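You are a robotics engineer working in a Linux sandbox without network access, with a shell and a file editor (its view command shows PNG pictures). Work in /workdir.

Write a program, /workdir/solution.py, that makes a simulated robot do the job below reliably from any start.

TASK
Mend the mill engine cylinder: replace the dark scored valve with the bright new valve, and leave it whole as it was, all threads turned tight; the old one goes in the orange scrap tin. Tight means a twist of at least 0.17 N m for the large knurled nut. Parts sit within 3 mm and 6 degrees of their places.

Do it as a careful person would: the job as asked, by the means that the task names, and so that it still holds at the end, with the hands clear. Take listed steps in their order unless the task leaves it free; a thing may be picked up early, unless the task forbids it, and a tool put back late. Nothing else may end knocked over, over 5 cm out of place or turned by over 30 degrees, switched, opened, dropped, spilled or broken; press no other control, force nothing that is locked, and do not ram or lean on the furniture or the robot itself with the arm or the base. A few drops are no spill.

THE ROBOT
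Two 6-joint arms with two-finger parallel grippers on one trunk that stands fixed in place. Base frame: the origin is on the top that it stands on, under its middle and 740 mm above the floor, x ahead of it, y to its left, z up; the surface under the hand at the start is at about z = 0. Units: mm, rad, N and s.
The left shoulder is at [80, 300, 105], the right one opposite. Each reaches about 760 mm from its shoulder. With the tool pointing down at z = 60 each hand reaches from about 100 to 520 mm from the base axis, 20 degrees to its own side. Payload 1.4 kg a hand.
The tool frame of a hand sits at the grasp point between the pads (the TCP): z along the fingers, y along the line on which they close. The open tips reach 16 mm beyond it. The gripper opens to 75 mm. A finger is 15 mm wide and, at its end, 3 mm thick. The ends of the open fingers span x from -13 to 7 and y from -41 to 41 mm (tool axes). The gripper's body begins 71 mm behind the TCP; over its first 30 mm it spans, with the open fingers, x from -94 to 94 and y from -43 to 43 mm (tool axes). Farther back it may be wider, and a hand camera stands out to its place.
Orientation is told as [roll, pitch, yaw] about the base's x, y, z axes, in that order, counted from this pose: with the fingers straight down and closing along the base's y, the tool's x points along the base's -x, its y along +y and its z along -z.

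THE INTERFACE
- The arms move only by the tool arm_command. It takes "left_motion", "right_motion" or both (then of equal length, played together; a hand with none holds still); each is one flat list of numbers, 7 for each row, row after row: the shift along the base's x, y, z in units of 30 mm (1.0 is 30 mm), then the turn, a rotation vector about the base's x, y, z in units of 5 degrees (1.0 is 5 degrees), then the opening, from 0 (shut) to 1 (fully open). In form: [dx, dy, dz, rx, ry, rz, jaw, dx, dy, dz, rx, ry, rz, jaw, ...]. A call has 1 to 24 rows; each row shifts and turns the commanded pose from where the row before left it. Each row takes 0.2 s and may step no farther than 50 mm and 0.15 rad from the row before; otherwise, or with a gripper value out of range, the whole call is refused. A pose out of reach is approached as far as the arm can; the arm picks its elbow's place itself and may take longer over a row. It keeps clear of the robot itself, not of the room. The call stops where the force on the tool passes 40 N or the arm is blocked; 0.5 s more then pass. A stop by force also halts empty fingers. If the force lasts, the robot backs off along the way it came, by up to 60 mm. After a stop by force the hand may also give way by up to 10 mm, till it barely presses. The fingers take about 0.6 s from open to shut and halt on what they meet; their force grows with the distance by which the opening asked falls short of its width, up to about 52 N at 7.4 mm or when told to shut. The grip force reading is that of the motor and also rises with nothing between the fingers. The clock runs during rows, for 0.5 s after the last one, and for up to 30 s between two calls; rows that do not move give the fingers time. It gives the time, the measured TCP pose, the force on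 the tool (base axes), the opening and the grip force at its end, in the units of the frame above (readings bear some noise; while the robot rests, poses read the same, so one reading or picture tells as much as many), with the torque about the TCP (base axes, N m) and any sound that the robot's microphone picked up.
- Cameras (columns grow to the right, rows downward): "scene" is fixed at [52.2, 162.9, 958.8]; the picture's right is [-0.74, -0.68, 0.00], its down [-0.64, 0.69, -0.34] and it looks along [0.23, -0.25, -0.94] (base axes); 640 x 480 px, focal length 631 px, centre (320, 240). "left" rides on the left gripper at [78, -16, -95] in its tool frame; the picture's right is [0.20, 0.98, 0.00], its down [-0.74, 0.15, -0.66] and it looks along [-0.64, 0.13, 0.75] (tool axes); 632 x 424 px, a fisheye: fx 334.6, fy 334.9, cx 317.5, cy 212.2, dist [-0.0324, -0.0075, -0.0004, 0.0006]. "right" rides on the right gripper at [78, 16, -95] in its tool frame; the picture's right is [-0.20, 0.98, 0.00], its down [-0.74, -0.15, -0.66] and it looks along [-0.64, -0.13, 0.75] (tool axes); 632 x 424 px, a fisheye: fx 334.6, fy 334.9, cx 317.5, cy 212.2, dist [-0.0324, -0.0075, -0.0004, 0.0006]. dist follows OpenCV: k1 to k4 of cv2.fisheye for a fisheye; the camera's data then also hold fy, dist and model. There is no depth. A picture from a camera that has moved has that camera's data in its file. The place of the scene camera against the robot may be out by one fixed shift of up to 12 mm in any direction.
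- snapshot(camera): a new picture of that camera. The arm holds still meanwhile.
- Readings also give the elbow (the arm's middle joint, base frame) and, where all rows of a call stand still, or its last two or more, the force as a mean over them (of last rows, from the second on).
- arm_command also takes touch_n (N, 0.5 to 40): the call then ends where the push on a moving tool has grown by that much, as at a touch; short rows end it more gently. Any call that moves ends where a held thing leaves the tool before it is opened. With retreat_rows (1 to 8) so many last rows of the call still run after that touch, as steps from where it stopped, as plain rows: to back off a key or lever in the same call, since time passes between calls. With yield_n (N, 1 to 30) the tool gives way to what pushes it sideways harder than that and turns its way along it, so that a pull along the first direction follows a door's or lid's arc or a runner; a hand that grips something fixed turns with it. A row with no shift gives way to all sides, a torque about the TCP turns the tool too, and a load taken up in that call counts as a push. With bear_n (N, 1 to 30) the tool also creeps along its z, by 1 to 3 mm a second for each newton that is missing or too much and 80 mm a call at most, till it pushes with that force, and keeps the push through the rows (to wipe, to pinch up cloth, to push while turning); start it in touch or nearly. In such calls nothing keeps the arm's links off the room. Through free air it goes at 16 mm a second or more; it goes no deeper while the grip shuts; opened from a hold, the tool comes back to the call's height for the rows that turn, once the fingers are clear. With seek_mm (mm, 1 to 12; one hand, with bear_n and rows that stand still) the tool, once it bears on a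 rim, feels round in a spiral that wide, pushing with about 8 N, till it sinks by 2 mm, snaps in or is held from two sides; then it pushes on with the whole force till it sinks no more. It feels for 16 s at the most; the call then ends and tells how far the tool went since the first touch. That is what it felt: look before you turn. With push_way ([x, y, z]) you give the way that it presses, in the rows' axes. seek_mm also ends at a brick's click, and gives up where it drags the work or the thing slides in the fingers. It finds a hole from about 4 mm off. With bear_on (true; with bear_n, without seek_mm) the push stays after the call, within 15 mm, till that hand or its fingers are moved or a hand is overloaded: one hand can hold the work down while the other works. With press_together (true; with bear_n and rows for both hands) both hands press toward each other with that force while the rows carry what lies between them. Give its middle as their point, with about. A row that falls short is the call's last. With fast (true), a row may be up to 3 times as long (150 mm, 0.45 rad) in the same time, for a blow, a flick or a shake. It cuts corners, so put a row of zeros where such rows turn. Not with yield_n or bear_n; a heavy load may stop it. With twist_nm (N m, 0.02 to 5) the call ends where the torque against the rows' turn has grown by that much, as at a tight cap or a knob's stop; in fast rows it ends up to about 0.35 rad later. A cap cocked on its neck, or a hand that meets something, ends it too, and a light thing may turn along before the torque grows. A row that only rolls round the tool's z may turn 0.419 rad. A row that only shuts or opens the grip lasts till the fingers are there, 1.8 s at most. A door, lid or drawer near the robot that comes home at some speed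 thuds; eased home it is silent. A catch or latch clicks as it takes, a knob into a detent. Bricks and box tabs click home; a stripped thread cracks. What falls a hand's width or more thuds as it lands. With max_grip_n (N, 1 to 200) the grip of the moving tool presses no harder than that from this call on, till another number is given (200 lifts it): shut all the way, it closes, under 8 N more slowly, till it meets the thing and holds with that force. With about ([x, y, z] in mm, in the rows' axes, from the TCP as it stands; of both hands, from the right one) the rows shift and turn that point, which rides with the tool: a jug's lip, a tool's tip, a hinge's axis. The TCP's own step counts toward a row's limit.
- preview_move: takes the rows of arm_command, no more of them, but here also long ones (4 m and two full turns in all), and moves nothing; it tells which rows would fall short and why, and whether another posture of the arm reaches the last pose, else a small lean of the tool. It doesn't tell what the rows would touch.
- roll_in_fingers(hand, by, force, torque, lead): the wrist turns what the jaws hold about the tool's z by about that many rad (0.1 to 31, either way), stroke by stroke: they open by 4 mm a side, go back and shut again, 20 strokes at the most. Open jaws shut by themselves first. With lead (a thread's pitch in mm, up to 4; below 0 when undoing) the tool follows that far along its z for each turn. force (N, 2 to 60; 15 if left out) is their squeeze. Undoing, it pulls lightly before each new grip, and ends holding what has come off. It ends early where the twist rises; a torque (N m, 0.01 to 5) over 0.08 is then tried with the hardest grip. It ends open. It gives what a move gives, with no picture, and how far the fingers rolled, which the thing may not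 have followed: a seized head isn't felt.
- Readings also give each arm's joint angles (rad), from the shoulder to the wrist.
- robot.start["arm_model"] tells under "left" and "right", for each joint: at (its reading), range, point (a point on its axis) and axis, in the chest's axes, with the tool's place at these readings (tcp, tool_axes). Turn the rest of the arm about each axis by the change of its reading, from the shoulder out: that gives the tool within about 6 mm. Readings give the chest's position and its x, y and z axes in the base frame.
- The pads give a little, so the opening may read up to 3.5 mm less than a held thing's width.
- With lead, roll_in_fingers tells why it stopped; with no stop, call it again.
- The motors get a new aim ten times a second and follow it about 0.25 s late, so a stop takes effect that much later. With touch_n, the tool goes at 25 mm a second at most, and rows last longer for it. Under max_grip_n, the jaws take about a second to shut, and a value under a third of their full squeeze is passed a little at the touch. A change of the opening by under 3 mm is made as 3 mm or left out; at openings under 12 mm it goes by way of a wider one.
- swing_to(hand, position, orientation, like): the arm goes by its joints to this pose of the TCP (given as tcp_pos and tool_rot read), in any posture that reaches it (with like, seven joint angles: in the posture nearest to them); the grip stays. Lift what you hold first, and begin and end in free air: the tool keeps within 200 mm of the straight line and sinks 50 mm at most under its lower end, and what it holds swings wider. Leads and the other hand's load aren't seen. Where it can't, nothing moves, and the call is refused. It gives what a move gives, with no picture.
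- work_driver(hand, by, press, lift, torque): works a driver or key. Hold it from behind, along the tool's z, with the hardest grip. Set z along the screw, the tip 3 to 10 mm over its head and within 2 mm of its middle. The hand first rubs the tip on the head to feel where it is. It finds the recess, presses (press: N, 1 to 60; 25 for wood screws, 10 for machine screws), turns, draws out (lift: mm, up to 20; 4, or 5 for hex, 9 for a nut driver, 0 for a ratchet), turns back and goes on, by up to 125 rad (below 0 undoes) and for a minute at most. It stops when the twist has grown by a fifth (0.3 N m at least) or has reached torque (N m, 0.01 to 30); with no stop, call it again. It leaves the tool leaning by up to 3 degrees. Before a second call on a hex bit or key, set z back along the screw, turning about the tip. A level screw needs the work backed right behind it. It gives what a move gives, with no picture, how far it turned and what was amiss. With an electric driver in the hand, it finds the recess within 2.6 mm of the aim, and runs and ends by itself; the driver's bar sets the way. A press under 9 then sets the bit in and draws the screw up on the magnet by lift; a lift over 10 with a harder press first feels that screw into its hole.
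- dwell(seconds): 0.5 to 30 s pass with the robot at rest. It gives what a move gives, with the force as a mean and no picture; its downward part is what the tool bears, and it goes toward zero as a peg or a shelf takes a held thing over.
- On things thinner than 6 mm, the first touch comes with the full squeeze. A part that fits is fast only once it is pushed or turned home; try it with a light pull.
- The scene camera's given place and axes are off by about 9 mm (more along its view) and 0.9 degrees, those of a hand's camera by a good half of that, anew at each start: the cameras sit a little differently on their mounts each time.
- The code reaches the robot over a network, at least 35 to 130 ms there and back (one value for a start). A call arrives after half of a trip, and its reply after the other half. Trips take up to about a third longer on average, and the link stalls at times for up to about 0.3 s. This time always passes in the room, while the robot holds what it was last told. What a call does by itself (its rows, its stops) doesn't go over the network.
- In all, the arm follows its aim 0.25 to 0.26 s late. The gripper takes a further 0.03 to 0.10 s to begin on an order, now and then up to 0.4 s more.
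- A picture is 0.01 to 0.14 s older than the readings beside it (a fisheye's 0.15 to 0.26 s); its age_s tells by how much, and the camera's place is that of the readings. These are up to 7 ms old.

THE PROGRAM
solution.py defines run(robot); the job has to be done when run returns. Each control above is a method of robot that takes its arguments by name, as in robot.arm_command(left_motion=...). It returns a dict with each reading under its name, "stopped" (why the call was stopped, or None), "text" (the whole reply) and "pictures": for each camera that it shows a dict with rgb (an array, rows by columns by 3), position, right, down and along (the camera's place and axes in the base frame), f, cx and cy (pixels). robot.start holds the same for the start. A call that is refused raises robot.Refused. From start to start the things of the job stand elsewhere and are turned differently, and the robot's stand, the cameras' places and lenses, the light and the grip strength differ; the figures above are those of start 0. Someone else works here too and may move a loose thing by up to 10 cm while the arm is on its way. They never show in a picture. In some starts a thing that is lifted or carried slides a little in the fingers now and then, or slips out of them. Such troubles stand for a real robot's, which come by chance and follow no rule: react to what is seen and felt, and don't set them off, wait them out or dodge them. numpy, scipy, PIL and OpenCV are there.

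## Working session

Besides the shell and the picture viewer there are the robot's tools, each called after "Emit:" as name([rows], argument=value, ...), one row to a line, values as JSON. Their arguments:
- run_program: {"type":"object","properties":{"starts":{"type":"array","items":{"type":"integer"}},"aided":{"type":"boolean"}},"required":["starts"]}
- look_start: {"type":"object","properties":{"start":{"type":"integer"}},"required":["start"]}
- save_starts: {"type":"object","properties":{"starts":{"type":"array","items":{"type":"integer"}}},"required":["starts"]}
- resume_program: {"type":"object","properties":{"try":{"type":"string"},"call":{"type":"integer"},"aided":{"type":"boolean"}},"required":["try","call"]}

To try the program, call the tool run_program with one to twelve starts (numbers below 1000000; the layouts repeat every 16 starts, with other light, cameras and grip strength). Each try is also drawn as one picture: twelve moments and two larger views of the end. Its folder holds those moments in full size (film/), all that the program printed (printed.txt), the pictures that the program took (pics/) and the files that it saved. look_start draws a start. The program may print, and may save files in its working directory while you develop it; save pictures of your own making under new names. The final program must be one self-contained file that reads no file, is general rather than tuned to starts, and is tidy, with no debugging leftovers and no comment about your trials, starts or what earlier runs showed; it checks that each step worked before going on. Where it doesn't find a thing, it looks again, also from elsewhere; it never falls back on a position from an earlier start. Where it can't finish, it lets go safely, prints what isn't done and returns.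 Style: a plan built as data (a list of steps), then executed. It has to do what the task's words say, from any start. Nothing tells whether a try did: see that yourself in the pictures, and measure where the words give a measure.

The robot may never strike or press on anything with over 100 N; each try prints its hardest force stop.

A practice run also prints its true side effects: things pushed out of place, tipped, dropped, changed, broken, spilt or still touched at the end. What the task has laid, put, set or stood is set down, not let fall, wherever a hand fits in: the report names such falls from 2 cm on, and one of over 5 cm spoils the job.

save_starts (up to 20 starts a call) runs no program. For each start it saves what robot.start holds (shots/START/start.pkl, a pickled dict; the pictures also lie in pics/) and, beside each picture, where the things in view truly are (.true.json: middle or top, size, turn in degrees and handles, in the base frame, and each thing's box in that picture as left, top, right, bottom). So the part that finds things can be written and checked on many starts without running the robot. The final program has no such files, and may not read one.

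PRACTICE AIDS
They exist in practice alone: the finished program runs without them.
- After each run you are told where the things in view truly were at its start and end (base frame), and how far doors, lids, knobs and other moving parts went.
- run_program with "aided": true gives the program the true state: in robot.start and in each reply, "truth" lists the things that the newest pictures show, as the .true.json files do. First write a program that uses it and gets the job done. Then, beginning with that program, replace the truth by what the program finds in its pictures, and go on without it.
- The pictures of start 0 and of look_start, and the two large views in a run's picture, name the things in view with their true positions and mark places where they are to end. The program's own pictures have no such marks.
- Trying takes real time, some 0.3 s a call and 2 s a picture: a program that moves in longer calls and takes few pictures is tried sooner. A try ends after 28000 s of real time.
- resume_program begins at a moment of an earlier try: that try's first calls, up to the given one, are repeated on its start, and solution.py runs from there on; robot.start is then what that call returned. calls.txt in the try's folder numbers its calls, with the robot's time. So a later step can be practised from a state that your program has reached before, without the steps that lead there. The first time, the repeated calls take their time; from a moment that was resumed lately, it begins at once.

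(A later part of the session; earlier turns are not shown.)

```bash
cd /workdir/dev; cat src/50_arm.py src/80_moves.py
```

```text
# ---------------------------------------------------------------- arms


class Trouble(Exception):
    """A step did not work out."""


def hand_pose(position, yaw, pitch=0.0):
    """The fingers down at position and turned by yaw; pitch lifts the camera's side."""
    return pose(position, turn((0, 0, yaw)) @ turn((0, pitch, 0)) @ DOWN)


class Arm:
    """One arm. Its poses are in the cylinder's frame: the motors' readings, corrected by what pictures have shown."""

    JOINTS = [0, 1, 3, 4, 5, 6]
    FRICTION = np.array([4.5, 10, 8.5, 7, 5.5, 7.5]) * 1e-3
    STRAIGHTEST_ELBOW, LEAST_OWN_ROOM = 0.62, 70.0

    def __init__(self, robot, side):
        self.robot, self.side = robot, side
        model, chest = robot.start["arm_model"][side], np.array(robot.start["chest position"]).round()
        self.home = np.array(model["at"])[self.JOINTS]
        self.limits = np.array(model["range"])[self.JOINTS]
        self.pivots = np.array(model["point"])[self.JOINTS] + chest
        self.axes = unit(np.array(model["axis"])[self.JOINTS])
        self.home_pose = pose(model["tcp"] + chest, Rotation.from_matrix(np.transpose(model["tool_axes"])).as_matrix())
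        self.root, self.offsets, self.sag, self.jaw = np.eye(4), np.zeros(6), np.zeros(6), 1.0
        self.held, self.grip, self.calibrated, self.oriented, self.barred = None, None, False, False, []
        self.take(robot.start, lost_aim=True)
        self.mount = inverse(self.forward(self.joints)) @ View(robot.start["pictures"][side]).frame
        self.balls = np.array([(x, y, -78, 17) for x in (-78, -55, -32, -9) for y in (-45, -15, 15, 45)]
                              + [(*(self.mount[:3, 3] + (6, 0, -6)), 22), (40, 0, -108, 14), (-44, 0, -120, 40),
                                 (-44, 0, -160, 45)])

    def chain(self, joints):
        """The tool's pose, a point of each joint's axis and these axes, in the robot's own frame."""
        frame, pivots, axes = np.eye(4), [], []
        for pivot, axis, angle in zip(self.pivots, self.axes, joints - self.home):
            pivots.append(place(frame, pivot))
            axes.append(frame[:3, :3] @ axis)
            link = turn(axis * angle)
            frame = frame @ pose(pivot - link @ pivot, link)
        return frame @ self.home_pose, np.array(pivots), np.array(axes)

    def forward(self, joints):
        return self.chain(joints)[0]

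    def with_jacobian(self, joints):
        frame, pivots, axes = self.chain(joints)
        return frame, np.vstack([np.cross(axes, frame[:3, 3] - pivots).T, axes.T])

    def own_room(self, joints):
        """How far the hand's body is from the middle line of the upper arm."""
        frame, (_, shoulder, elbow, *_), _ = self.chain(joints)
        balls, line = place(frame, self.balls[:, :3]) - shoulder, elbow - shoulder
        beside = balls - np.outer(np.clip(balls @ line / (line @ line), 0, 1), line)
        return (np.linalg.norm(beside, axis=1) - self.balls[:, 3]).min()

    def backward(self, goal, seed=None):
        """The joint angles for a pose in the robot's own frame, or None."""
        if seed is None:
            seed = self.home.copy()
            bearing = np.arctan2(*(goal[:2, 3] - self.pivots[0, :2])[::-1])
            seed[0] = bearing * np.sign(self.axes[0, 2])
            seed[5] = wrapped(np.arctan2(-goal[0, 1], goal[1, 1]) - bearing) * np.sign(self.axes[5, 2])
        joints, scale = np.array(seed, float), np.array([1, 1, 1, 200, 200, 200])
        for _ in range(20):
            frame, jacobian = self.with_jacobian(joints)
            miss, jacobian = step_between(frame, goal) * scale, jacobian * scale[:, None]
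            if length(miss) < 0.005:
                return joints
            change = np.linalg.solve(jacobian.T @ jacobian + 4 * np.eye(6), jacobian.T @ miss)
            joints += change * min(1, 0.4 / np.abs(change).max())
        return None

    def tool_at(self, joints):
        return self.root @ self.forward(joints + self.offsets)

    @property
    def tool(self):
        return self.tool_at(self.joints)

    @property
    def base(self):
        return place(self.root, self.pivots[0] * (1, 1, 0))

    def bearing(self, position):
        return np.arctan2(position[1] - self.base[1], position[0] - self.base[0])

    def solve(self, goal, seed=None):
        """The joint readings at a pose, and how near the nearest of them comes to its end (below 0: past it)."""
        joints = self.backward(inverse(self.root) @ goal, seed)
        if joints is None:
            return None, -1.0
        joints = joints - self.offsets
        return joints, min(*(joints - self.limits[:, 0]), *(self.limits[:, 1] - joints),
                           joints[2] - self.STRAIGHTEST_ELBOW,
                           max(-0.05, (self.own_room(joints) - self.LEAST_OWN_ROOM) / 100))

    def reaches(self, goal, slack=0.03):
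        return goal is not None and self.solve(goal)[1] > slack

    def leaning(self, goal, slack=0.04):
        """The pose itself or, where that is too high or too far, with the fingers leaning outward; else None."""
        bearing, lean = self.bearing(goal[:3, 3]), 0.0
        while lean < 42 * DEG:
            leant = nudged(goal, np.array([0, 0, 0, np.sin(bearing), -np.cos(bearing), 0]) * lean)
            lack = slack - self.solve(leant)[1]
            if lack < 0:
                return leant
            lean += np.clip(0.7 * lack, 0.005, 0.15)
        return None

    def joints_for(self, goal, seed=None):
        joints, slack = (None, -1.0) if goal is None else self.solve(goal, seed)
        if slack < -0.08:
            raise Trouble(f"the {self.side} hand cannot reach its goal")
        return joints

    def heading(self, tool):
        """The yaw of a hand's pose, counted within half a turn of the arm's bearing."""
        bearing = self.bearing(tool[:3, 3])
        return bearing + wrapped(yaw_of(tool[:3, :3] @ DOWN) - bearing)

    def lifted(self, goal, height):
        return self.leaning(shifted(goal, UP * height), 0.015)

    def backed(self, goal, height):
        """The hand drawn up from a pose so that its fingers keep their distance from what lies between them."""
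        return self.lifted(shifted(goal, -goal[:3, 1] * goal[2, 1] * min(height, 24)), height)

    def take(self, reply, lost_aim=False):
        """Takes in the readings of a reply."""
        def reading(name):
            return np.array(reply[f"{self.side}_{name}"], float)
        read = pose(reading("tcp_pos"), Rotation.from_euler("xyz", reading("tool_rot")).as_matrix() @ DOWN)
        rounded = reading("joint angles")[self.JOINTS]
        joints = self.backward(read, rounded)
        self.joints = rounded if joints is None else joints
        self.gap, self.grip_force = float(reading("finger_gap")), float(reading("gripper_force"))
        self.force, self.torque = reading("ft_force"), reading("torque")
        if lost_aim:
            self.aim = self.joints.copy()

    def play(self, path, **options):
        """Sends the aim along a list of joint angles. Tells whether the call ran to its end."""
        largest = np.array([45, 0.14]) * (3 if options.get("fast") else 1)
        aims, rows = [self.aim], []
        for joints in path:
            start, joints = aims[-1], np.clip(joints, self.limits[:, 0] + 0.004, self.limits[:, 1] - 0.004)
            size = np.linalg.norm(step_between(self.forward(start), self.forward(joints)).reshape(2, 3), axis=1)
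            count = int((size / largest).max()) + 1
            for k in range(1, count + 1):
                aims.append(start + (joints - start) * k / count)
                step = step_between(self.forward(aims[-2]), self.forward(aims[-1]))
                rows.append([*(step[:3] / 30), *(step[3:] / (5 * DEG)), self.jaw])
        for first in range(0, len(rows), 24):
            motion = np.ravel(rows[first:first + 24]).tolist()
            reply = self.robot.arm_command(**{f"{self.side}_motion": motion}, **options)
            self.aim = aims[min(first + 24, len(rows))]
            cut_short = bool(reply["stopped"]) or "out of reach" in reply["text"]
            self.take(reply, lost_aim=cut_short)
            if self.held and self.gap < self.held.extent(self.grip[1, :3]) * 2 - 6:
                part, self.held = self.held, None
                part.frame, part.sure = self.tool @ self.grip, False
                raise Trouble(f"the {part.name} slipped out of the fingers")
            if cut_short:
                return False
        return True

    def follow(self, path, **options):
        """Moves along a list of joint angles, leading each joint by its friction and the sag that it has shown."""
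        aims, start, lead = [], self.joints, self.aim - self.joints - self.sag
        for before, joints in itertools.pairwise([start, *path]):
            change = joints - before
            lead = np.where(np.abs(change) > 1.5e-3, self.FRICTION * np.sign(change), lead)
            lead = np.clip(lead, -self.FRICTION, self.FRICTION)
            aims.append(joints + lead + self.sag)
        if not self.play(aims, **options):
            return False
        moved = np.abs(self.joints - start) > 0.025
        self.sag = np.clip(self.sag + 0.2 * moved * np.clip(path[-1] - self.joints, -0.015, 0.015), -0.02, 0.02)
        return True

    def slide(self, goal, pace=12.0):
        """A straight move, at pace mm a row."""
        self.joints_for(goal, self.joints)
        start, path = self.tool, [self.joints]
        step = step_between(start, goal)
        count = int(max(1, np.ceil(length(step[:3]) / pace), np.ceil(length(step[3:]) / 0.1)))
        for k in range(1, count + 1):
            path.append(self.joints_for(nudged(start, step * k / count), path[-1]))
        if not self.follow(path[1:]):
            raise Trouble(f"the {self.side} hand was stopped on its way")

    def settle(self, goal, within, tries=10):
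        """Works the joints up to a pose close by, against their friction and the load. Each try allows a bit more."""
        wanted = self.joints_for(goal, self.joints)
        for allowed in within * (1 + 0.2 * np.arange(tries)):
            miss = step_between(self.tool, goal)
            if length(miss[:3]) < allowed and length(miss[3:]) < allowed * DEG:
                break
            error = wanted - self.joints
            way = np.sign(error)
            aim = way * np.maximum(way * (self.aim + 0.8 * error), way * (wanted + self.sag) + 0.6 * self.FRICTION)
            change = np.where(np.abs(error) > 1e-3, np.clip(aim - self.aim, -0.03, 0.03), 0)
            self.play([np.clip(self.aim + change, self.joints - 0.05, self.joints + 0.05)])

    def set_jaw(self, gap, relax=False, **options):
        """Opens or shuts the fingers; with relax, the arm stops pushing on what it touches."""
        self.jaw = float(np.clip(gap / 75, 0, 1))
        self.play([self.joints + self.sag if relax else self.aim], **options)

    def snap(self):
        """A picture of the hand's camera, taken at rest."""
        view = View(self.robot.snapshot(camera=self.side)["pictures"][self.side])
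        view.frame = self.tool @ self.mount
        view.covers = [(gripper_shape(self.gap), inverse(self.mount), 1.5)]
        return view


# ---------------------------------------------------------------- moving clear of things

HOVER = 45.0
CYLINDER_BOXES = (((-48, -28, 24), (48, 28, PORT_FACE)), ((48, -9, 46), (57, 9, 65)), ((57, -4, 52), (78, 4, 60)),
                  SEAT_RIM, ((-32, -3, PORT_FACE), (-26, 3, STUD_TOP)), ((26, -3, PORT_FACE), (32, 3, STUD_TOP)))


def finger_points(gap):
    rims = np.array([[(6.2, 0, 15.5), (6.2, 3, 15.5), (-6.6, 0, 15.5), (-6.6, 3, 15.5)],
                     [(6.2, 1, -11), (6.2, 7.5, -11), (-30, 1, -11), (-30, 7.5, -11)],
                     [(6.2, 2, -55), (6.2, 24, -50), (-70, 3, -55), (-70, 24, -55)]])
    rims = np.concatenate([rims, [[0.7 * rim[1] + 0.3 * rim[3], 0.35 * rim[1] + 0.65 * rim[3]] for rim in rims]], 1)
    points = np.vstack([np.linspace(rims[0], rims[1], 4), np.linspace(rims[1], rims[2], 5)[1:]]).reshape(-1, 3)
    return np.vstack([(points + (0, gap / 2, 0)) * (1, side, 1) for side in (-1, 1)])


def body_balls(arm, tool):
    """The middles and radii of balls that fill the gripper's body, the camera and the wrist."""
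    middles, radii = place(tool, arm.balls[:, :3]), arm.balls[:, 3]
    sideways = unit(np.cross(UP, middles[-1] - arm.base))
    outward = unit(np.cross(tool[:3, 2], sideways))
    motors = middles[-1] + [55 * outward, 75 * np.cross(outward, sideways)]
    return np.vstack([middles, motors]), np.r_[radii, 50, 55]


class Room:
    """The boxes that a hand has to keep clear of."""

    def __init__(self, bench, arm, without=None):
        self.arm, origin = arm, np.eye(4)
        self.boxes = [(origin, (-900, -900, -50), (900, 900, 0)), (origin, *BOARD), (origin, *BASE_PLATE)]
        self.boxes += [(origin, *box) for box in CYLINDER_BOXES]
        self.boxes.append((pose((0, 205, 0), turn((-25 * DEG, 0, 0))), (-360, 0, -20), (300, 150, 300)))
        self.boxes += [(arm.root, (-50, -50, 0), (50, 50, 90)), (arm.root, (-150, -30, 0), (20, 30, 900))]
        self.boxes += [(pose(arm.base), (-45, -45, 0), (45, 45, 130))]
        self.boxes += [(pose(other.base), (-80, -80, 0), (80, 80, 500)) for other in bench.arms if other is not arm]
        self.boxes += [(pose(spot), (-20, -20, 0), (20, 20, 25)) for spot in bench.clutter]
        for part in bench.parts.values():
            if part.frame is not None and part is not arm.held and part is not without:
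                if part.sure:
                    self.boxes += [(part.frame, *box) for box in part.boxes]
                elif part.frame[2, 3] < 50:
                    reach = np.array([part.radius, part.radius, part.half[2] + 4])
                    self.boxes.append((pose(part.frame[:3, 3]), -reach, reach))

    def stacked(self):
        frames, lows, highs = map(np.array, zip(*self.boxes))
        return frames[:, :3, :3], frames[:, None, :3, 3], lows[:, None], highs[:, None]

    def distance(self, points):
        axes, origins, lows, highs = self.stacked
        local = (points - origins) @ axes
        beyond = np.maximum(lows - local, local - highs)
        return (np.linalg.norm(np.maximum(beyond, 0), axis=-1) + np.minimum(beyond.max(axis=-1), 0)).min(axis=0)

    def finger_room(self, tool, gap):
        return float(self.distance(place(tool, finger_points(gap))).min())

    def body_room(self, tool):
        middles, radii = body_balls(self.arm, tool)
        return float((self.distance(middles) - radii).min())

    def hand_room(self, tool):
        """The room round the hand as it is now, with what it holds."""
        room = min(self.finger_room(tool, self.arm.gap), self.body_room(tool))
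        if self.arm.held:
            room = min(room, self.distance(place(tool @ self.arm.grip, CORNERS * self.arm.held.half)).min())
        return room

    def opening(self, tool, width):
        """The widest useful opening with which the hand can come down to a pose and grip there, or None."""
        if self.body_room(tool) < 5 or self.finger_room(tool, width) < 1.5:
            return None
        above = [self.arm.backed(tool, height) for height in (15, 30, HOVER)]
        if not self.arm.reaches(tool, 0.015) or any(stop is None for stop in above):
            return None
        for gap in (width + 18, width + 9):
            if all(self.finger_room(stop, gap) > 1.5 and self.body_room(stop) > 5 for stop in [tool] + above):
                return gap
        return None


def count_alike(tool, others):
    """How many of these poses are about the same as this one."""
    steps = [step_between(tool, other) for other in others]
    return sum(length(step[:3]) < 12 and length(step[3:]) < 18 * DEG for step in steps)


def joint_line(first, last, pace=0.09):
    count = int(np.abs((last - first) / pace).max() + 1)
    return list(np.linspace(first, last, count + 1)[1:])


def tucked(arm, bearing):
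    """A pose of the hand high over everything, near the arm's own foot."""
    return hand_pose(arm.base + (210 * np.cos(bearing), 210 * np.sin(bearing), 250), bearing, -27 * DEG)


def routes(arm, goal):
    """Ways to a pose, the quickest first, as lists of joint angles: up, perhaps by way of high poses, and down."""
    def column(end, joints):
        stops = (arm.leaning(shifted(end, UP * height)) for height in range(20, 200 - int(end[2, 3]), 20))
        return [joints] + [arm.joints_for(stop) for stop in itertools.takewhile(lambda stop: stop is not None, stops)]

    def duration(route):
        return np.linalg.norm(np.diff(route, axis=0) * (1, 1, 1, 0.5, 0.5, 0.3), axis=1).sum()

    ups, downs = column(arm.tool, arm.joints), column(goal, arm.joints_for(goal))
    upright = [arm.leaning(hand_pose((*end[:2, 3], 165), arm.heading(end))) for end in (arm.tool, goal)]
    upright = [arm.joints_for(stop) for stop in upright if stop is not None]
    high = [np.r_[arm.joints_for(tucked(arm, arm.bearing(end[:3, 3])))[:5], stops[-1][5]]
            for end, stops in ((arm.tool, ups), (goal, downs))]
    byways = ([], upright[:1], upright[1:], upright, high[:1], high[1:], high)
    return sorted((ups[:i + 1] + byway + downs[j::-1] for byway in byways
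                   for i in range(len(ups)) for j in range(len(downs))), key=duration)


def travel(bench, arm, goal):
    """Takes the hand to a pose, clear of whatever is in the way."""
    arm.joints_for(goal)
    room = Room(bench, arm)
    room.boxes += [(other.tool, (-100, -65, -230), (100, 65, 16)) for other in bench.arms if other is not arm]
    ends = [(end, room.hand_room(end)) for end in (arm.tool, goal)]

    def spare_at(tool):
        steps = [(step_between(tool, end), there) for end, there in ends]
        needed = min(there - 2 + 0.25 * length(step[:2]) + 10 * length(step[3:]) for step, there in steps)
        return room.hand_room(tool) - min(18.0, needed)

    @functools.cache
    def spare_on(first, last):
        return min(min(spare_at(arm.tool_at(joints)), arm.own_room(joints) - 55)
                   for joints in joint_line(np.array(first), np.array(last)))

    spare, best = -10.0, None
    for route in routes(arm, goal):
        legs = list(itertools.pairwise(map(tuple, route)))
        if spare < 0 and all(spare_on(*leg) > spare + 0.5 for leg in legs):
            spare, best = min(spare_on(*leg) for leg in legs), route
    pace = np.array([0.05] * 5 + [0.1]) if arm.held else 0.09
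    if best is None or not arm.follow([joints for leg in itertools.pairwise(best)
                                       for joints in joint_line(*leg, pace)] + best[-1:]):
        arm.barred.append(goal)
        raise Trouble(f"the {arm.side} hand has no free way")


def calibrate(bench, arm):
    """Finds how the hand's camera sits, from pictures of the fingers."""
    for distance, height in ((170, 100), (230, 130), (200, 80)):
        spot = hand_pose(arm.pivots[0] * (1, 1, 0) + (distance, 0, height), 0, 25 * DEG)
        travel(bench, arm, arm.root @ spot)
        shots = []
        for gap in (75, 22, 45):
            arm.set_jaw(gap)
            shots.append((arm.snap(), arm.gap))
        mount, agree = calibrate_mount(shots, arm.mount)
        if agree > 0.55:
            arm.mount, arm.calibrated = mount, True
            return
    raise Trouble(f"the {arm.side} camera does not show the fingers")


def retire(bench, arm):
    """Takes a hand up and out of the way."""
    rest = arm.root @ hand_pose(arm.pivots[0] * (1, 1, 0) + (200, 0, 370), 0, -62 * DEG)
    if length(step_between(arm.tool, rest)[:3]) > 30:
        travel(bench, arm, rest)


def engage(bench, arm):
    """Makes an arm the working one."""
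    for other in bench.arms:
        if other is not arm:
            retire(bench, other)
    if not arm.calibrated:
        calibrate(bench, arm)
    if not arm.oriented:
        look_round(bench, arm, 70, (0, -0.7, 0.7))
    if not arm.oriented:
        raise Trouble(f"the {arm.side} camera does not show the cylinder")


def look_round(bench, arm, towards_base, turns):
    """Pictures from high over the cylinder, or some way towards the arm's base, with the hand turned about."""
    above, views = unit(arm.base) * min(towards_base, length(arm.base) - 185), []
    for yaw in arm.bearing(above) + np.array(turns):
        tool = arm.leaning(hand_pose((*above[:2], 165), yaw))
        if tool is not None:
            travel(bench, arm, tool)
            views.append(bench.look(arm))
    return views
```

```bash
cd /workdir/dev; cat src/10_geom.py src/20_shape.py src/30_view.py src/40_calib.py
```

```text
import collections
import functools
import itertools

import cv2
import numpy as np
from scipy.spatial import ConvexHull
from scipy.spatial.transform import Rotation

# ---------------------------------------------------------------- geometry

DOWN = np.diag([-1.0, 1.0, -1.0])
UP = np.array([0.0, 0.0, 1.0])
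DEG = np.pi / 180
CORNERS = np.array(list(itertools.product((-1, 0, 1), repeat=3)))


def turn(vector):
    return cv2.Rodrigues(np.asarray(vector, float))[0]


def turn_vector(matrix):
    return Rotation.from_matrix(matrix[:3, :3]).as_rotvec()


def pose(position=(0, 0, 0), axes=None):
    out = np.eye(4)
    out[:3, 3] = position
    if axes is not None:
        out[:3, :3] = axes
    return out


def flat(x, y, z, yaw=0.0):
    return pose((x, y, z), turn((0, 0, yaw)))


def inverse(frame):
    return pose(-frame[:3, :3].T @ frame[:3, 3], frame[:3, :3].T)


def place(frame, points):
    return np.asarray(points, float) @ frame[:3, :3].T + frame[:3, 3]


def shifted(frame, by):
    return pose(frame[:3, 3] + by, frame[:3, :3])


def nudged(frame, step):
    """The frame shifted by step[:3] and turned about its own origin by step[3:], in outer axes."""
    return pose(frame[:3, 3] + step[:3], turn(step[3:]) @ frame[:3, :3])


def step_between(start, end):
    return np.r_[end[:3, 3] - start[:3, 3], turn_vector(end[:3, :3] @ start[:3, :3].T)]


def yaw_of(frame):
    return np.arctan2(frame[1, 0], frame[0, 0])


def slant_of(frame):
    """By how many degrees a frame's z misses straight down."""
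    return np.arctan2(length(frame[:2, 2]), -frame[2, 2]) / DEG


def wrapped(angle, period=2 * np.pi):
    return (angle + period / 2) % period - period / 2


def unit(vector):
    return vector / (np.linalg.norm(vector, axis=-1, keepdims=True) + 1e-12)


def length(vector):
    return float(np.linalg.norm(vector))


# ---------------------------------------------------------------- shapes


class Shape:
    """Edges that a camera can see, and convex solids that hide what is behind them."""

    def __init__(self, spacing=3.0):
        self.spacing = spacing
        self.points, self.tangents = np.zeros((0, 3)), np.zeros((0, 3))
        self.solids, self.rounds = [], []

    def _add(self, points, tangents):
        self.points = np.vstack([self.points, points])
        self.tangents = np.vstack([self.tangents, np.broadcast_to(tangents, points.shape)])
        return self

    def line(self, a, b):
        a, b = np.array(a, float), np.array(b, float)
        count = max(1, round(length(b - a) / self.spacing))
        return self._add(a + np.outer((np.arange(count) + 0.5) / count, b - a), unit(b - a))

    def outline(self, corners):
        for a, b in zip(corners, np.roll(corners, -1, axis=0)):
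            self.line(a, b)
        return self

    def oblong(self, half_x, half_y, z):
        return self.outline([(half_x * i, half_y * j, z) for i, j in ((1, 1), (-1, 1), (-1, -1), (1, -1))])

    @staticmethod
    def _ring(axis, count):
        u, v = np.eye(3)[(axis + 1) % 3], np.eye(3)[(axis + 2) % 3]
        angle = (np.arange(count) + 0.5) * 2 * np.pi / count
        return np.outer(np.cos(angle), u) + np.outer(np.sin(angle), v)

    def circle(self, centre, radius, axis=2):
        ring = self._ring(axis, max(12, round(2 * np.pi * radius / self.spacing)))
        return self._add(centre + radius * ring, np.cross(np.eye(3)[axis], ring))

    def solid(self, corners):
        planes = ConvexHull(corners).equations
        self.solids.append(np.unique(planes.round(5), axis=0))
        return self

    def box(self, low, high, foot=True):
        corners = np.array(list(itertools.product(*zip(low, high))), float)
        for a, b in itertools.combinations(corners, 2):
            if np.count_nonzero(a != b) == 1 and (foot or max(a[2], b[2]) > low[2]):
                self.line(a, b)
        return self.solid(corners)

    def rod(self, start, radius, extent, axis=2, ends=(0, 1)):
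        start, along = np.array(start, float), np.eye(3)[axis] * extent
        for end in ends:
            self.circle(start + end * along, radius, axis)
        self.rounds.append((start, along, radius))
        ring = start + radius * self._ring(axis, 16)
        return self.solid(np.vstack([ring, ring + along]))

    def join(self, other, frame=np.eye(4)):
        axes = frame[:3, :3]
        self._add(place(frame, other.points), other.tangents @ axes.T)
        for planes in other.solids:
            normals = planes[:, :3] @ axes.T
            self.solids.append(np.c_[normals, planes[:, 3] - normals @ frame[:3, 3]])
        self.rounds += [(place(frame, start), axes @ along, radius) for start, along, radius in other.rounds]
        return self

    def hides(self, eye, points, skin=-0.3):
        """Which points lie behind one of the solids, these grown by skin."""
        hidden = np.zeros(len(points), bool)
        for planes in self.solids:
            at_eye = planes[:, :3] @ eye + planes[:, 3] - skin
            rate = (points - eye) @ planes[:, :3].T
            rate[np.abs(rate) < 1e-9] = 1e-9
            crossing = -at_eye / rate
            enter = np.where(rate < 0, crossing, 0).max(axis=1)
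            leave = np.where(rate > 0, crossing, 1).min(axis=1)
            hidden |= np.maximum(enter, 0) < np.minimum(leave, 1)
        return hidden

    def depth(self, points):
        """How deep the deepest of these points lies in the solids."""
        return -min((points @ planes[:, :3].T + planes[:, 3]).max(axis=1).min() for planes in self.solids)

    def edges(self, eye):
        """The edge points seen from eye, with their directions."""
        points, tangents = [self.points], [self.tangents]
        for start, along, radius in self.rounds:
            axis = unit(along)
            to_eye = eye - start - axis * (axis @ (eye - start))
            if length(to_eye) > 1.2 * radius:
                near, count = radius / length(to_eye), max(1, round(length(along) / self.spacing))
                for side in (-1, 1):
                    rim = near * unit(to_eye) + side * np.sqrt(1 - near ** 2) * np.cross(axis, unit(to_eye))
                    points.append(start + radius * rim + np.outer((np.arange(count) + 0.5) / count, along))
                    tangents.append(np.tile(axis, (count, 1)))
        points, tangents = np.vstack(points), np.vstack(tangents)
        seen = ~self.hides(eye, points) & (np.abs((unit(points - eye) * tangents).sum(axis=1)) < 0.97)
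        return points[seen], tangents[seen]


FINGER_TIP = 15.5
FINGER = np.array([[6.1, 3.07, 14.26], [5.8, 0.5, 15.5], [-6.6, -0.46, 14.5], [6.15, 7.49, -11.0],
                   [6.05, 24.0, -50.5], [-75.15, 3.98, -61.0]])
FINGER_EDGES = ((0, 3, 8, 0.1, 0.9), (3, 4, 14, 0.07, 0.9), (5, 2, 18, 0.3, 0.95), (2, 1, 3, 0.2, 0.7),
                (1, 0, 1, 0.5, 0.5))


def gripper_shape(gap):
    shape = Shape()
    tip = [(6.2, 0, 16), (6.2, 3, 16), (-6.6, 0, 16), (-6.6, 3, 16)]
    knee = [(6.2, 0.8, -11), (6.2, 7.5, -11), (-30, 0.8, -11), (-30, 7.5, -11)]
    root = [(6.2, 2.5, -62), (6.2, 24, -50), (6.2, 24, -62), (-76, 3, -62), (-76, 24, -62)]
    for side in (-1, 1):
        for corners in (tip + knee, knee + root):
            shape.solid((np.array(corners) + (0, gap / 2, 0)) * (1, side, 1))
    return shape.solid(list(itertools.product((-94, 7), (-62, 62), (-100, -61))))


# ---------------------------------------------------------------- pictures


class View:
    """One picture and the place of the camera that took it."""

    def __init__(self, picture):
        self.rgb = np.asarray(picture["rgb"], np.uint8)
        self.height, self.width = self.rgb.shape[:2]
        self.focal = np.array([picture["f"], picture.get("fy", picture["f"])])
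        self.centre = np.array([picture["cx"], picture["cy"]]) - 0.5
        self.dist = np.array(picture["dist"]) if picture.get("model") == "fisheye" else None
        axes = Rotation.from_matrix(np.column_stack([picture[k] for k in ("right", "down", "along")]))
        self.frame = pose(picture["position"], axes.as_matrix())
        self.light = cv2.GaussianBlur(self.rgb.astype(np.float32) + 25, (0, 0), 0.7)
        self.tone = np.log(self.light)
        self.grey = self.tone.mean(axis=2)
        self.red, self.yellow = self.tone[..., 0] - self.tone[..., 1], self.tone[..., 1] - self.tone[..., 2]
        self.ink = 1.8 * self.tone - 0.8 * self.grey[..., None]
        self.covers = []

    def _bent(self, angle):
        return angle * np.polyval(np.r_[self.dist[::-1], 1], angle ** 2)

    def pixels(self, points):
        """Where points, given in the camera's own frame, lie in the picture."""
        if self.dist is None:
            return points[..., :2] / np.maximum(points[..., 2:], 1) * self.focal + self.centre
        radius = np.linalg.norm(points[..., :2], axis=-1, keepdims=True) + 1e-9
        angle = np.minimum(np.arctan2(radius, points[..., 2:]), 1.5)
        return points[..., :2] * self._bent(angle) / radius * self.focal + self.centre

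    def project(self, points):
        return self.pixels(place(inverse(self.frame), points))

    def rays(self, pixels):
        plane = (np.asarray(pixels, float) - self.centre) / self.focal
        depth = np.ones_like(plane[..., :1])
        if self.dist is not None:
            radius = np.linalg.norm(plane, axis=-1, keepdims=True) + 1e-9
            angle = radius.copy()
            for _ in range(6):
                angle += radius - self._bent(angle)
            plane, depth = plane * np.sin(angle) / radius, np.cos(angle)
        return unit(np.concatenate([plane, depth], axis=-1)) @ self.frame[:3, :3].T

    def on_level(self, pixels, z):
        """Where the rays through these pixels meet the height z."""
        rays = self.rays(pixels)
        return self.frame[:3, 3] + rays * ((z - self.frame[2, 3]) / np.minimum(rays[..., 2:], -0.02))

    def inside(self, pixels, border=4):
        inside = np.all((pixels >= border) & (pixels <= np.array([self.width, self.height]) - 1 - border), axis=-1)
        if self.dist is not None:
            inside &= np.linalg.norm(pixels - self.centre, axis=-1) < 328 - border
        return inside

    def clear(self, points, covers=()):
        """Which points, given in the camera's frame, are in the picture with nothing in front."""
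        clear = self.inside(self.pixels(points))
        for shape, frame, skin in [*self.covers, *covers]:
            back = inverse(frame)
            clear &= ~shape.hides(back[:3, 3], place(back, points), skin)
        return clear

    def edges(self, shape, frame, covers=()):
        """The visible edge points of a shape at frame (in the camera's frame), in the shape's own."""
        points, tangents = shape.edges(inverse(frame)[:3, 3])
        clear = self.clear(place(frame, points), covers)
        return points[clear], tangents[clear]

    def across(self, frame, points, tangents):
        """The pixels of edge points, and the directions across their edges."""
        pixels = self.pixels(place(frame, points))
        along = unit(self.pixels(place(frame, points + 0.05 * tangents)) - pixels)
        return pixels, along[:, ::-1] * (1, -1)

    @staticmethod
    def sample(image, pixels):
        pixels = pixels.astype(np.float32)
        return cv2.remap(image, pixels[..., 0], pixels[..., 1], cv2.INTER_LINEAR, borderMode=cv2.BORDER_REPLICATE)

    def steps(self, pixels, normals, reach, brighter=False):
        """Offsets and strengths of the strongest colour steps on a short line through each pixel."""
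        offsets = np.arange(-reach - 1.5, reach + 1.6, 0.5)
        line = pixels[:, None] + normals[:, None] * offsets[:, None]
        beside = normals[:, None, ::-1] * (1.2, -1.2)
        colour = sum(self.sample(self.light, line + k * beside) for k in (-1, 0, 1)) / 3
        change, level = colour[:, 4:] - colour[:, :-4], (colour[:, 4:] + colour[:, :-4]).mean(axis=2) / 2
        change = 1.8 * change - 0.8 * change.mean(axis=2, keepdims=True)
        rise = change.mean(axis=2) if brighter else np.sqrt((change ** 2).mean(axis=2))
        before, here, after = rise[:, :-2], rise[:, 1:-1], rise[:, 2:]
        peaks = np.where((here >= before) & (here > after), here / level[:, 1:-1], 0)
        where = offsets[3:-3] + 0.25 * np.clip((before - after) / (before - 2 * here + after - 1e-9), -1, 1)
        best = np.argsort(-peaks, axis=1)[:, :2 + int(reach) // 4]
        return np.take_along_axis(where, best, 1), np.take_along_axis(peaks, best, 1)


Fit = collections.namedtuple("Fit", "values information agree count")


def best_change(slopes, offsets, trust, at, reach, tries):
    """The change of the parameters that lays most edge points on a colour step, sought from several starts."""
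    size = len(at)
    changes = np.random.default_rng(0).normal(size=(tries, size))
    travel = np.sqrt(((changes @ slopes.T) ** 2).mean(axis=1))
    changes *= (np.minimum(1.5, 0.6 * reach / (travel + 1e-9)) * np.sqrt(np.linspace(0, 1, tries)))[:, None]
    for width in np.geomspace(max(reach / 3, 1.0), 0.7, 8 if tries > 1 else 4):
        misses = offsets - (changes @ slopes.T)[..., None]
        weights = trust / (1 + (misses / width) ** 2) ** 2
        nearest = weights.argmax(axis=2)[..., None]
        miss = np.take_along_axis(misses, nearest, 2)[..., 0]
        weight = np.take_along_axis(weights, nearest, 2)[..., 0] / width ** 2
        information = (slopes.T * weight[:, None]) @ slopes
        pull = (weight * miss) @ slopes - (at + changes)
        changes += np.linalg.solve(information + np.eye(size), pull[..., None])[..., 0]
    support = (trust * np.exp(-((offsets - (changes @ slopes.T)[..., None]) / 1.2) ** 2)).max(axis=2).sum(axis=1)
    best = np.argmax(support - 0.5 * ((at + changes) ** 2).sum(axis=1))
    return changes[best], information[best], support[best] / len(slopes)


def fit_edges(sights, frames_of, spread, reach=None, start=None, brighter=False):
    """Changes some values till the edges of a shape lie on colour steps.

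    Each sight is a view and a function that gives the shape's visible edges. frames_of(values) gives the shape's
    frame as each of these cameras has it, and spread is how uncertain the values are beforehand.
    """
    spread = np.asarray(spread, float)
    values = np.zeros(len(spread)) if start is None else np.array(start, float)
    while True:
        probes = [frames_of(values + 1e-3 * step) for step in np.diag(spread)]
        lines, slopes = [], []
        for k, ((view, edges), frame) in enumerate(zip(sights, frames_of(values))):
            points, tangents = edges(frame)
            if len(points) >= 4:
                pixels, normals = view.across(frame, points, tangents)
                moved = view.pixels(np.array([place(probe[k], points) for probe in probes]))
                slopes.append(((moved - pixels) * normals).sum(axis=2).T / 1e-3)
                lines.append((view, pixels, normals))
        if not lines:
            return Fit(values, np.zeros((len(spread),) * 2), 0.0, 0)
        slopes = np.vstack(slopes)
        reach = reach or int(np.clip(2.5 * np.sqrt((slopes ** 2).sum(axis=1).mean()), 5, 36))
        offsets, strengths = np.concatenate([view.steps(*line, reach, brighter) for view, *line in lines], axis=1)
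        trust = np.clip((strengths - 0.03) / 0.17, 0, 1)
        change, information, agree = best_change(slopes, offsets, trust, values / spread, reach,
                                                 1 if reach < 4 else 4 * reach)
        values = values + change * spread
        if reach <= 2:
            return Fit(values, information / np.outer(spread, spread), float(agree), len(trust))
        reach = max(2, round(reach / 2.3))


def calibrate_mount(shots, mount):
    """The camera's true frame in the tool's, from the fingers' outlines in shots of (view, gap)."""
    def outline(gap):
        points, tangents = [], []
        for side in (-1, 1):
            corners = (FINGER + (0, gap / 2, 0)) * (1, side, 1)
            for a, b, count, first, last in FINGER_EDGES:
                points.append(corners[a] + np.outer(np.linspace(first, last, count), corners[b] - corners[a]))
                tangents.append(np.tile(side * unit(corners[b] - corners[a]), (count, 1)))
        return np.vstack(points), np.vstack(tangents)

    shifts = np.array(list(itertools.product(np.arange(-15, 15.1, 1.5), repeat=3)))
    scores = np.zeros(len(shifts))
    for view, gap in shots:
        points, tangents = outline(gap)
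        normals = view.across(inverse(mount), points, tangents)[1]
        pixels = view.pixels(place(inverse(mount), points - shifts[:, None]))
        grey = cv2.GaussianBlur(view.grey, (0, 0), 1.5)
        rise = view.sample(grey, pixels + 2.5 * normals) - view.sample(grey, pixels - 2.5 * normals)
        scores += np.clip(rise, -0.3, 0.3).mean(axis=1)
    sights = [(view, lambda _, edges=outline(gap): edges) for view, gap in shots]
    fits = [fit_edges(sights, lambda values: [inverse(nudged(mount, values))] * len(shots), [4] * 3 + [0.3 * DEG] * 3,
                      8, np.r_[shift, 0, 0, 0], brighter=True) for shift in shifts[np.argsort(-scores)[:4]]]
    best = max(fits, key=lambda fit: fit.agree)
    return nudged(mount, best.values), best.agree
```

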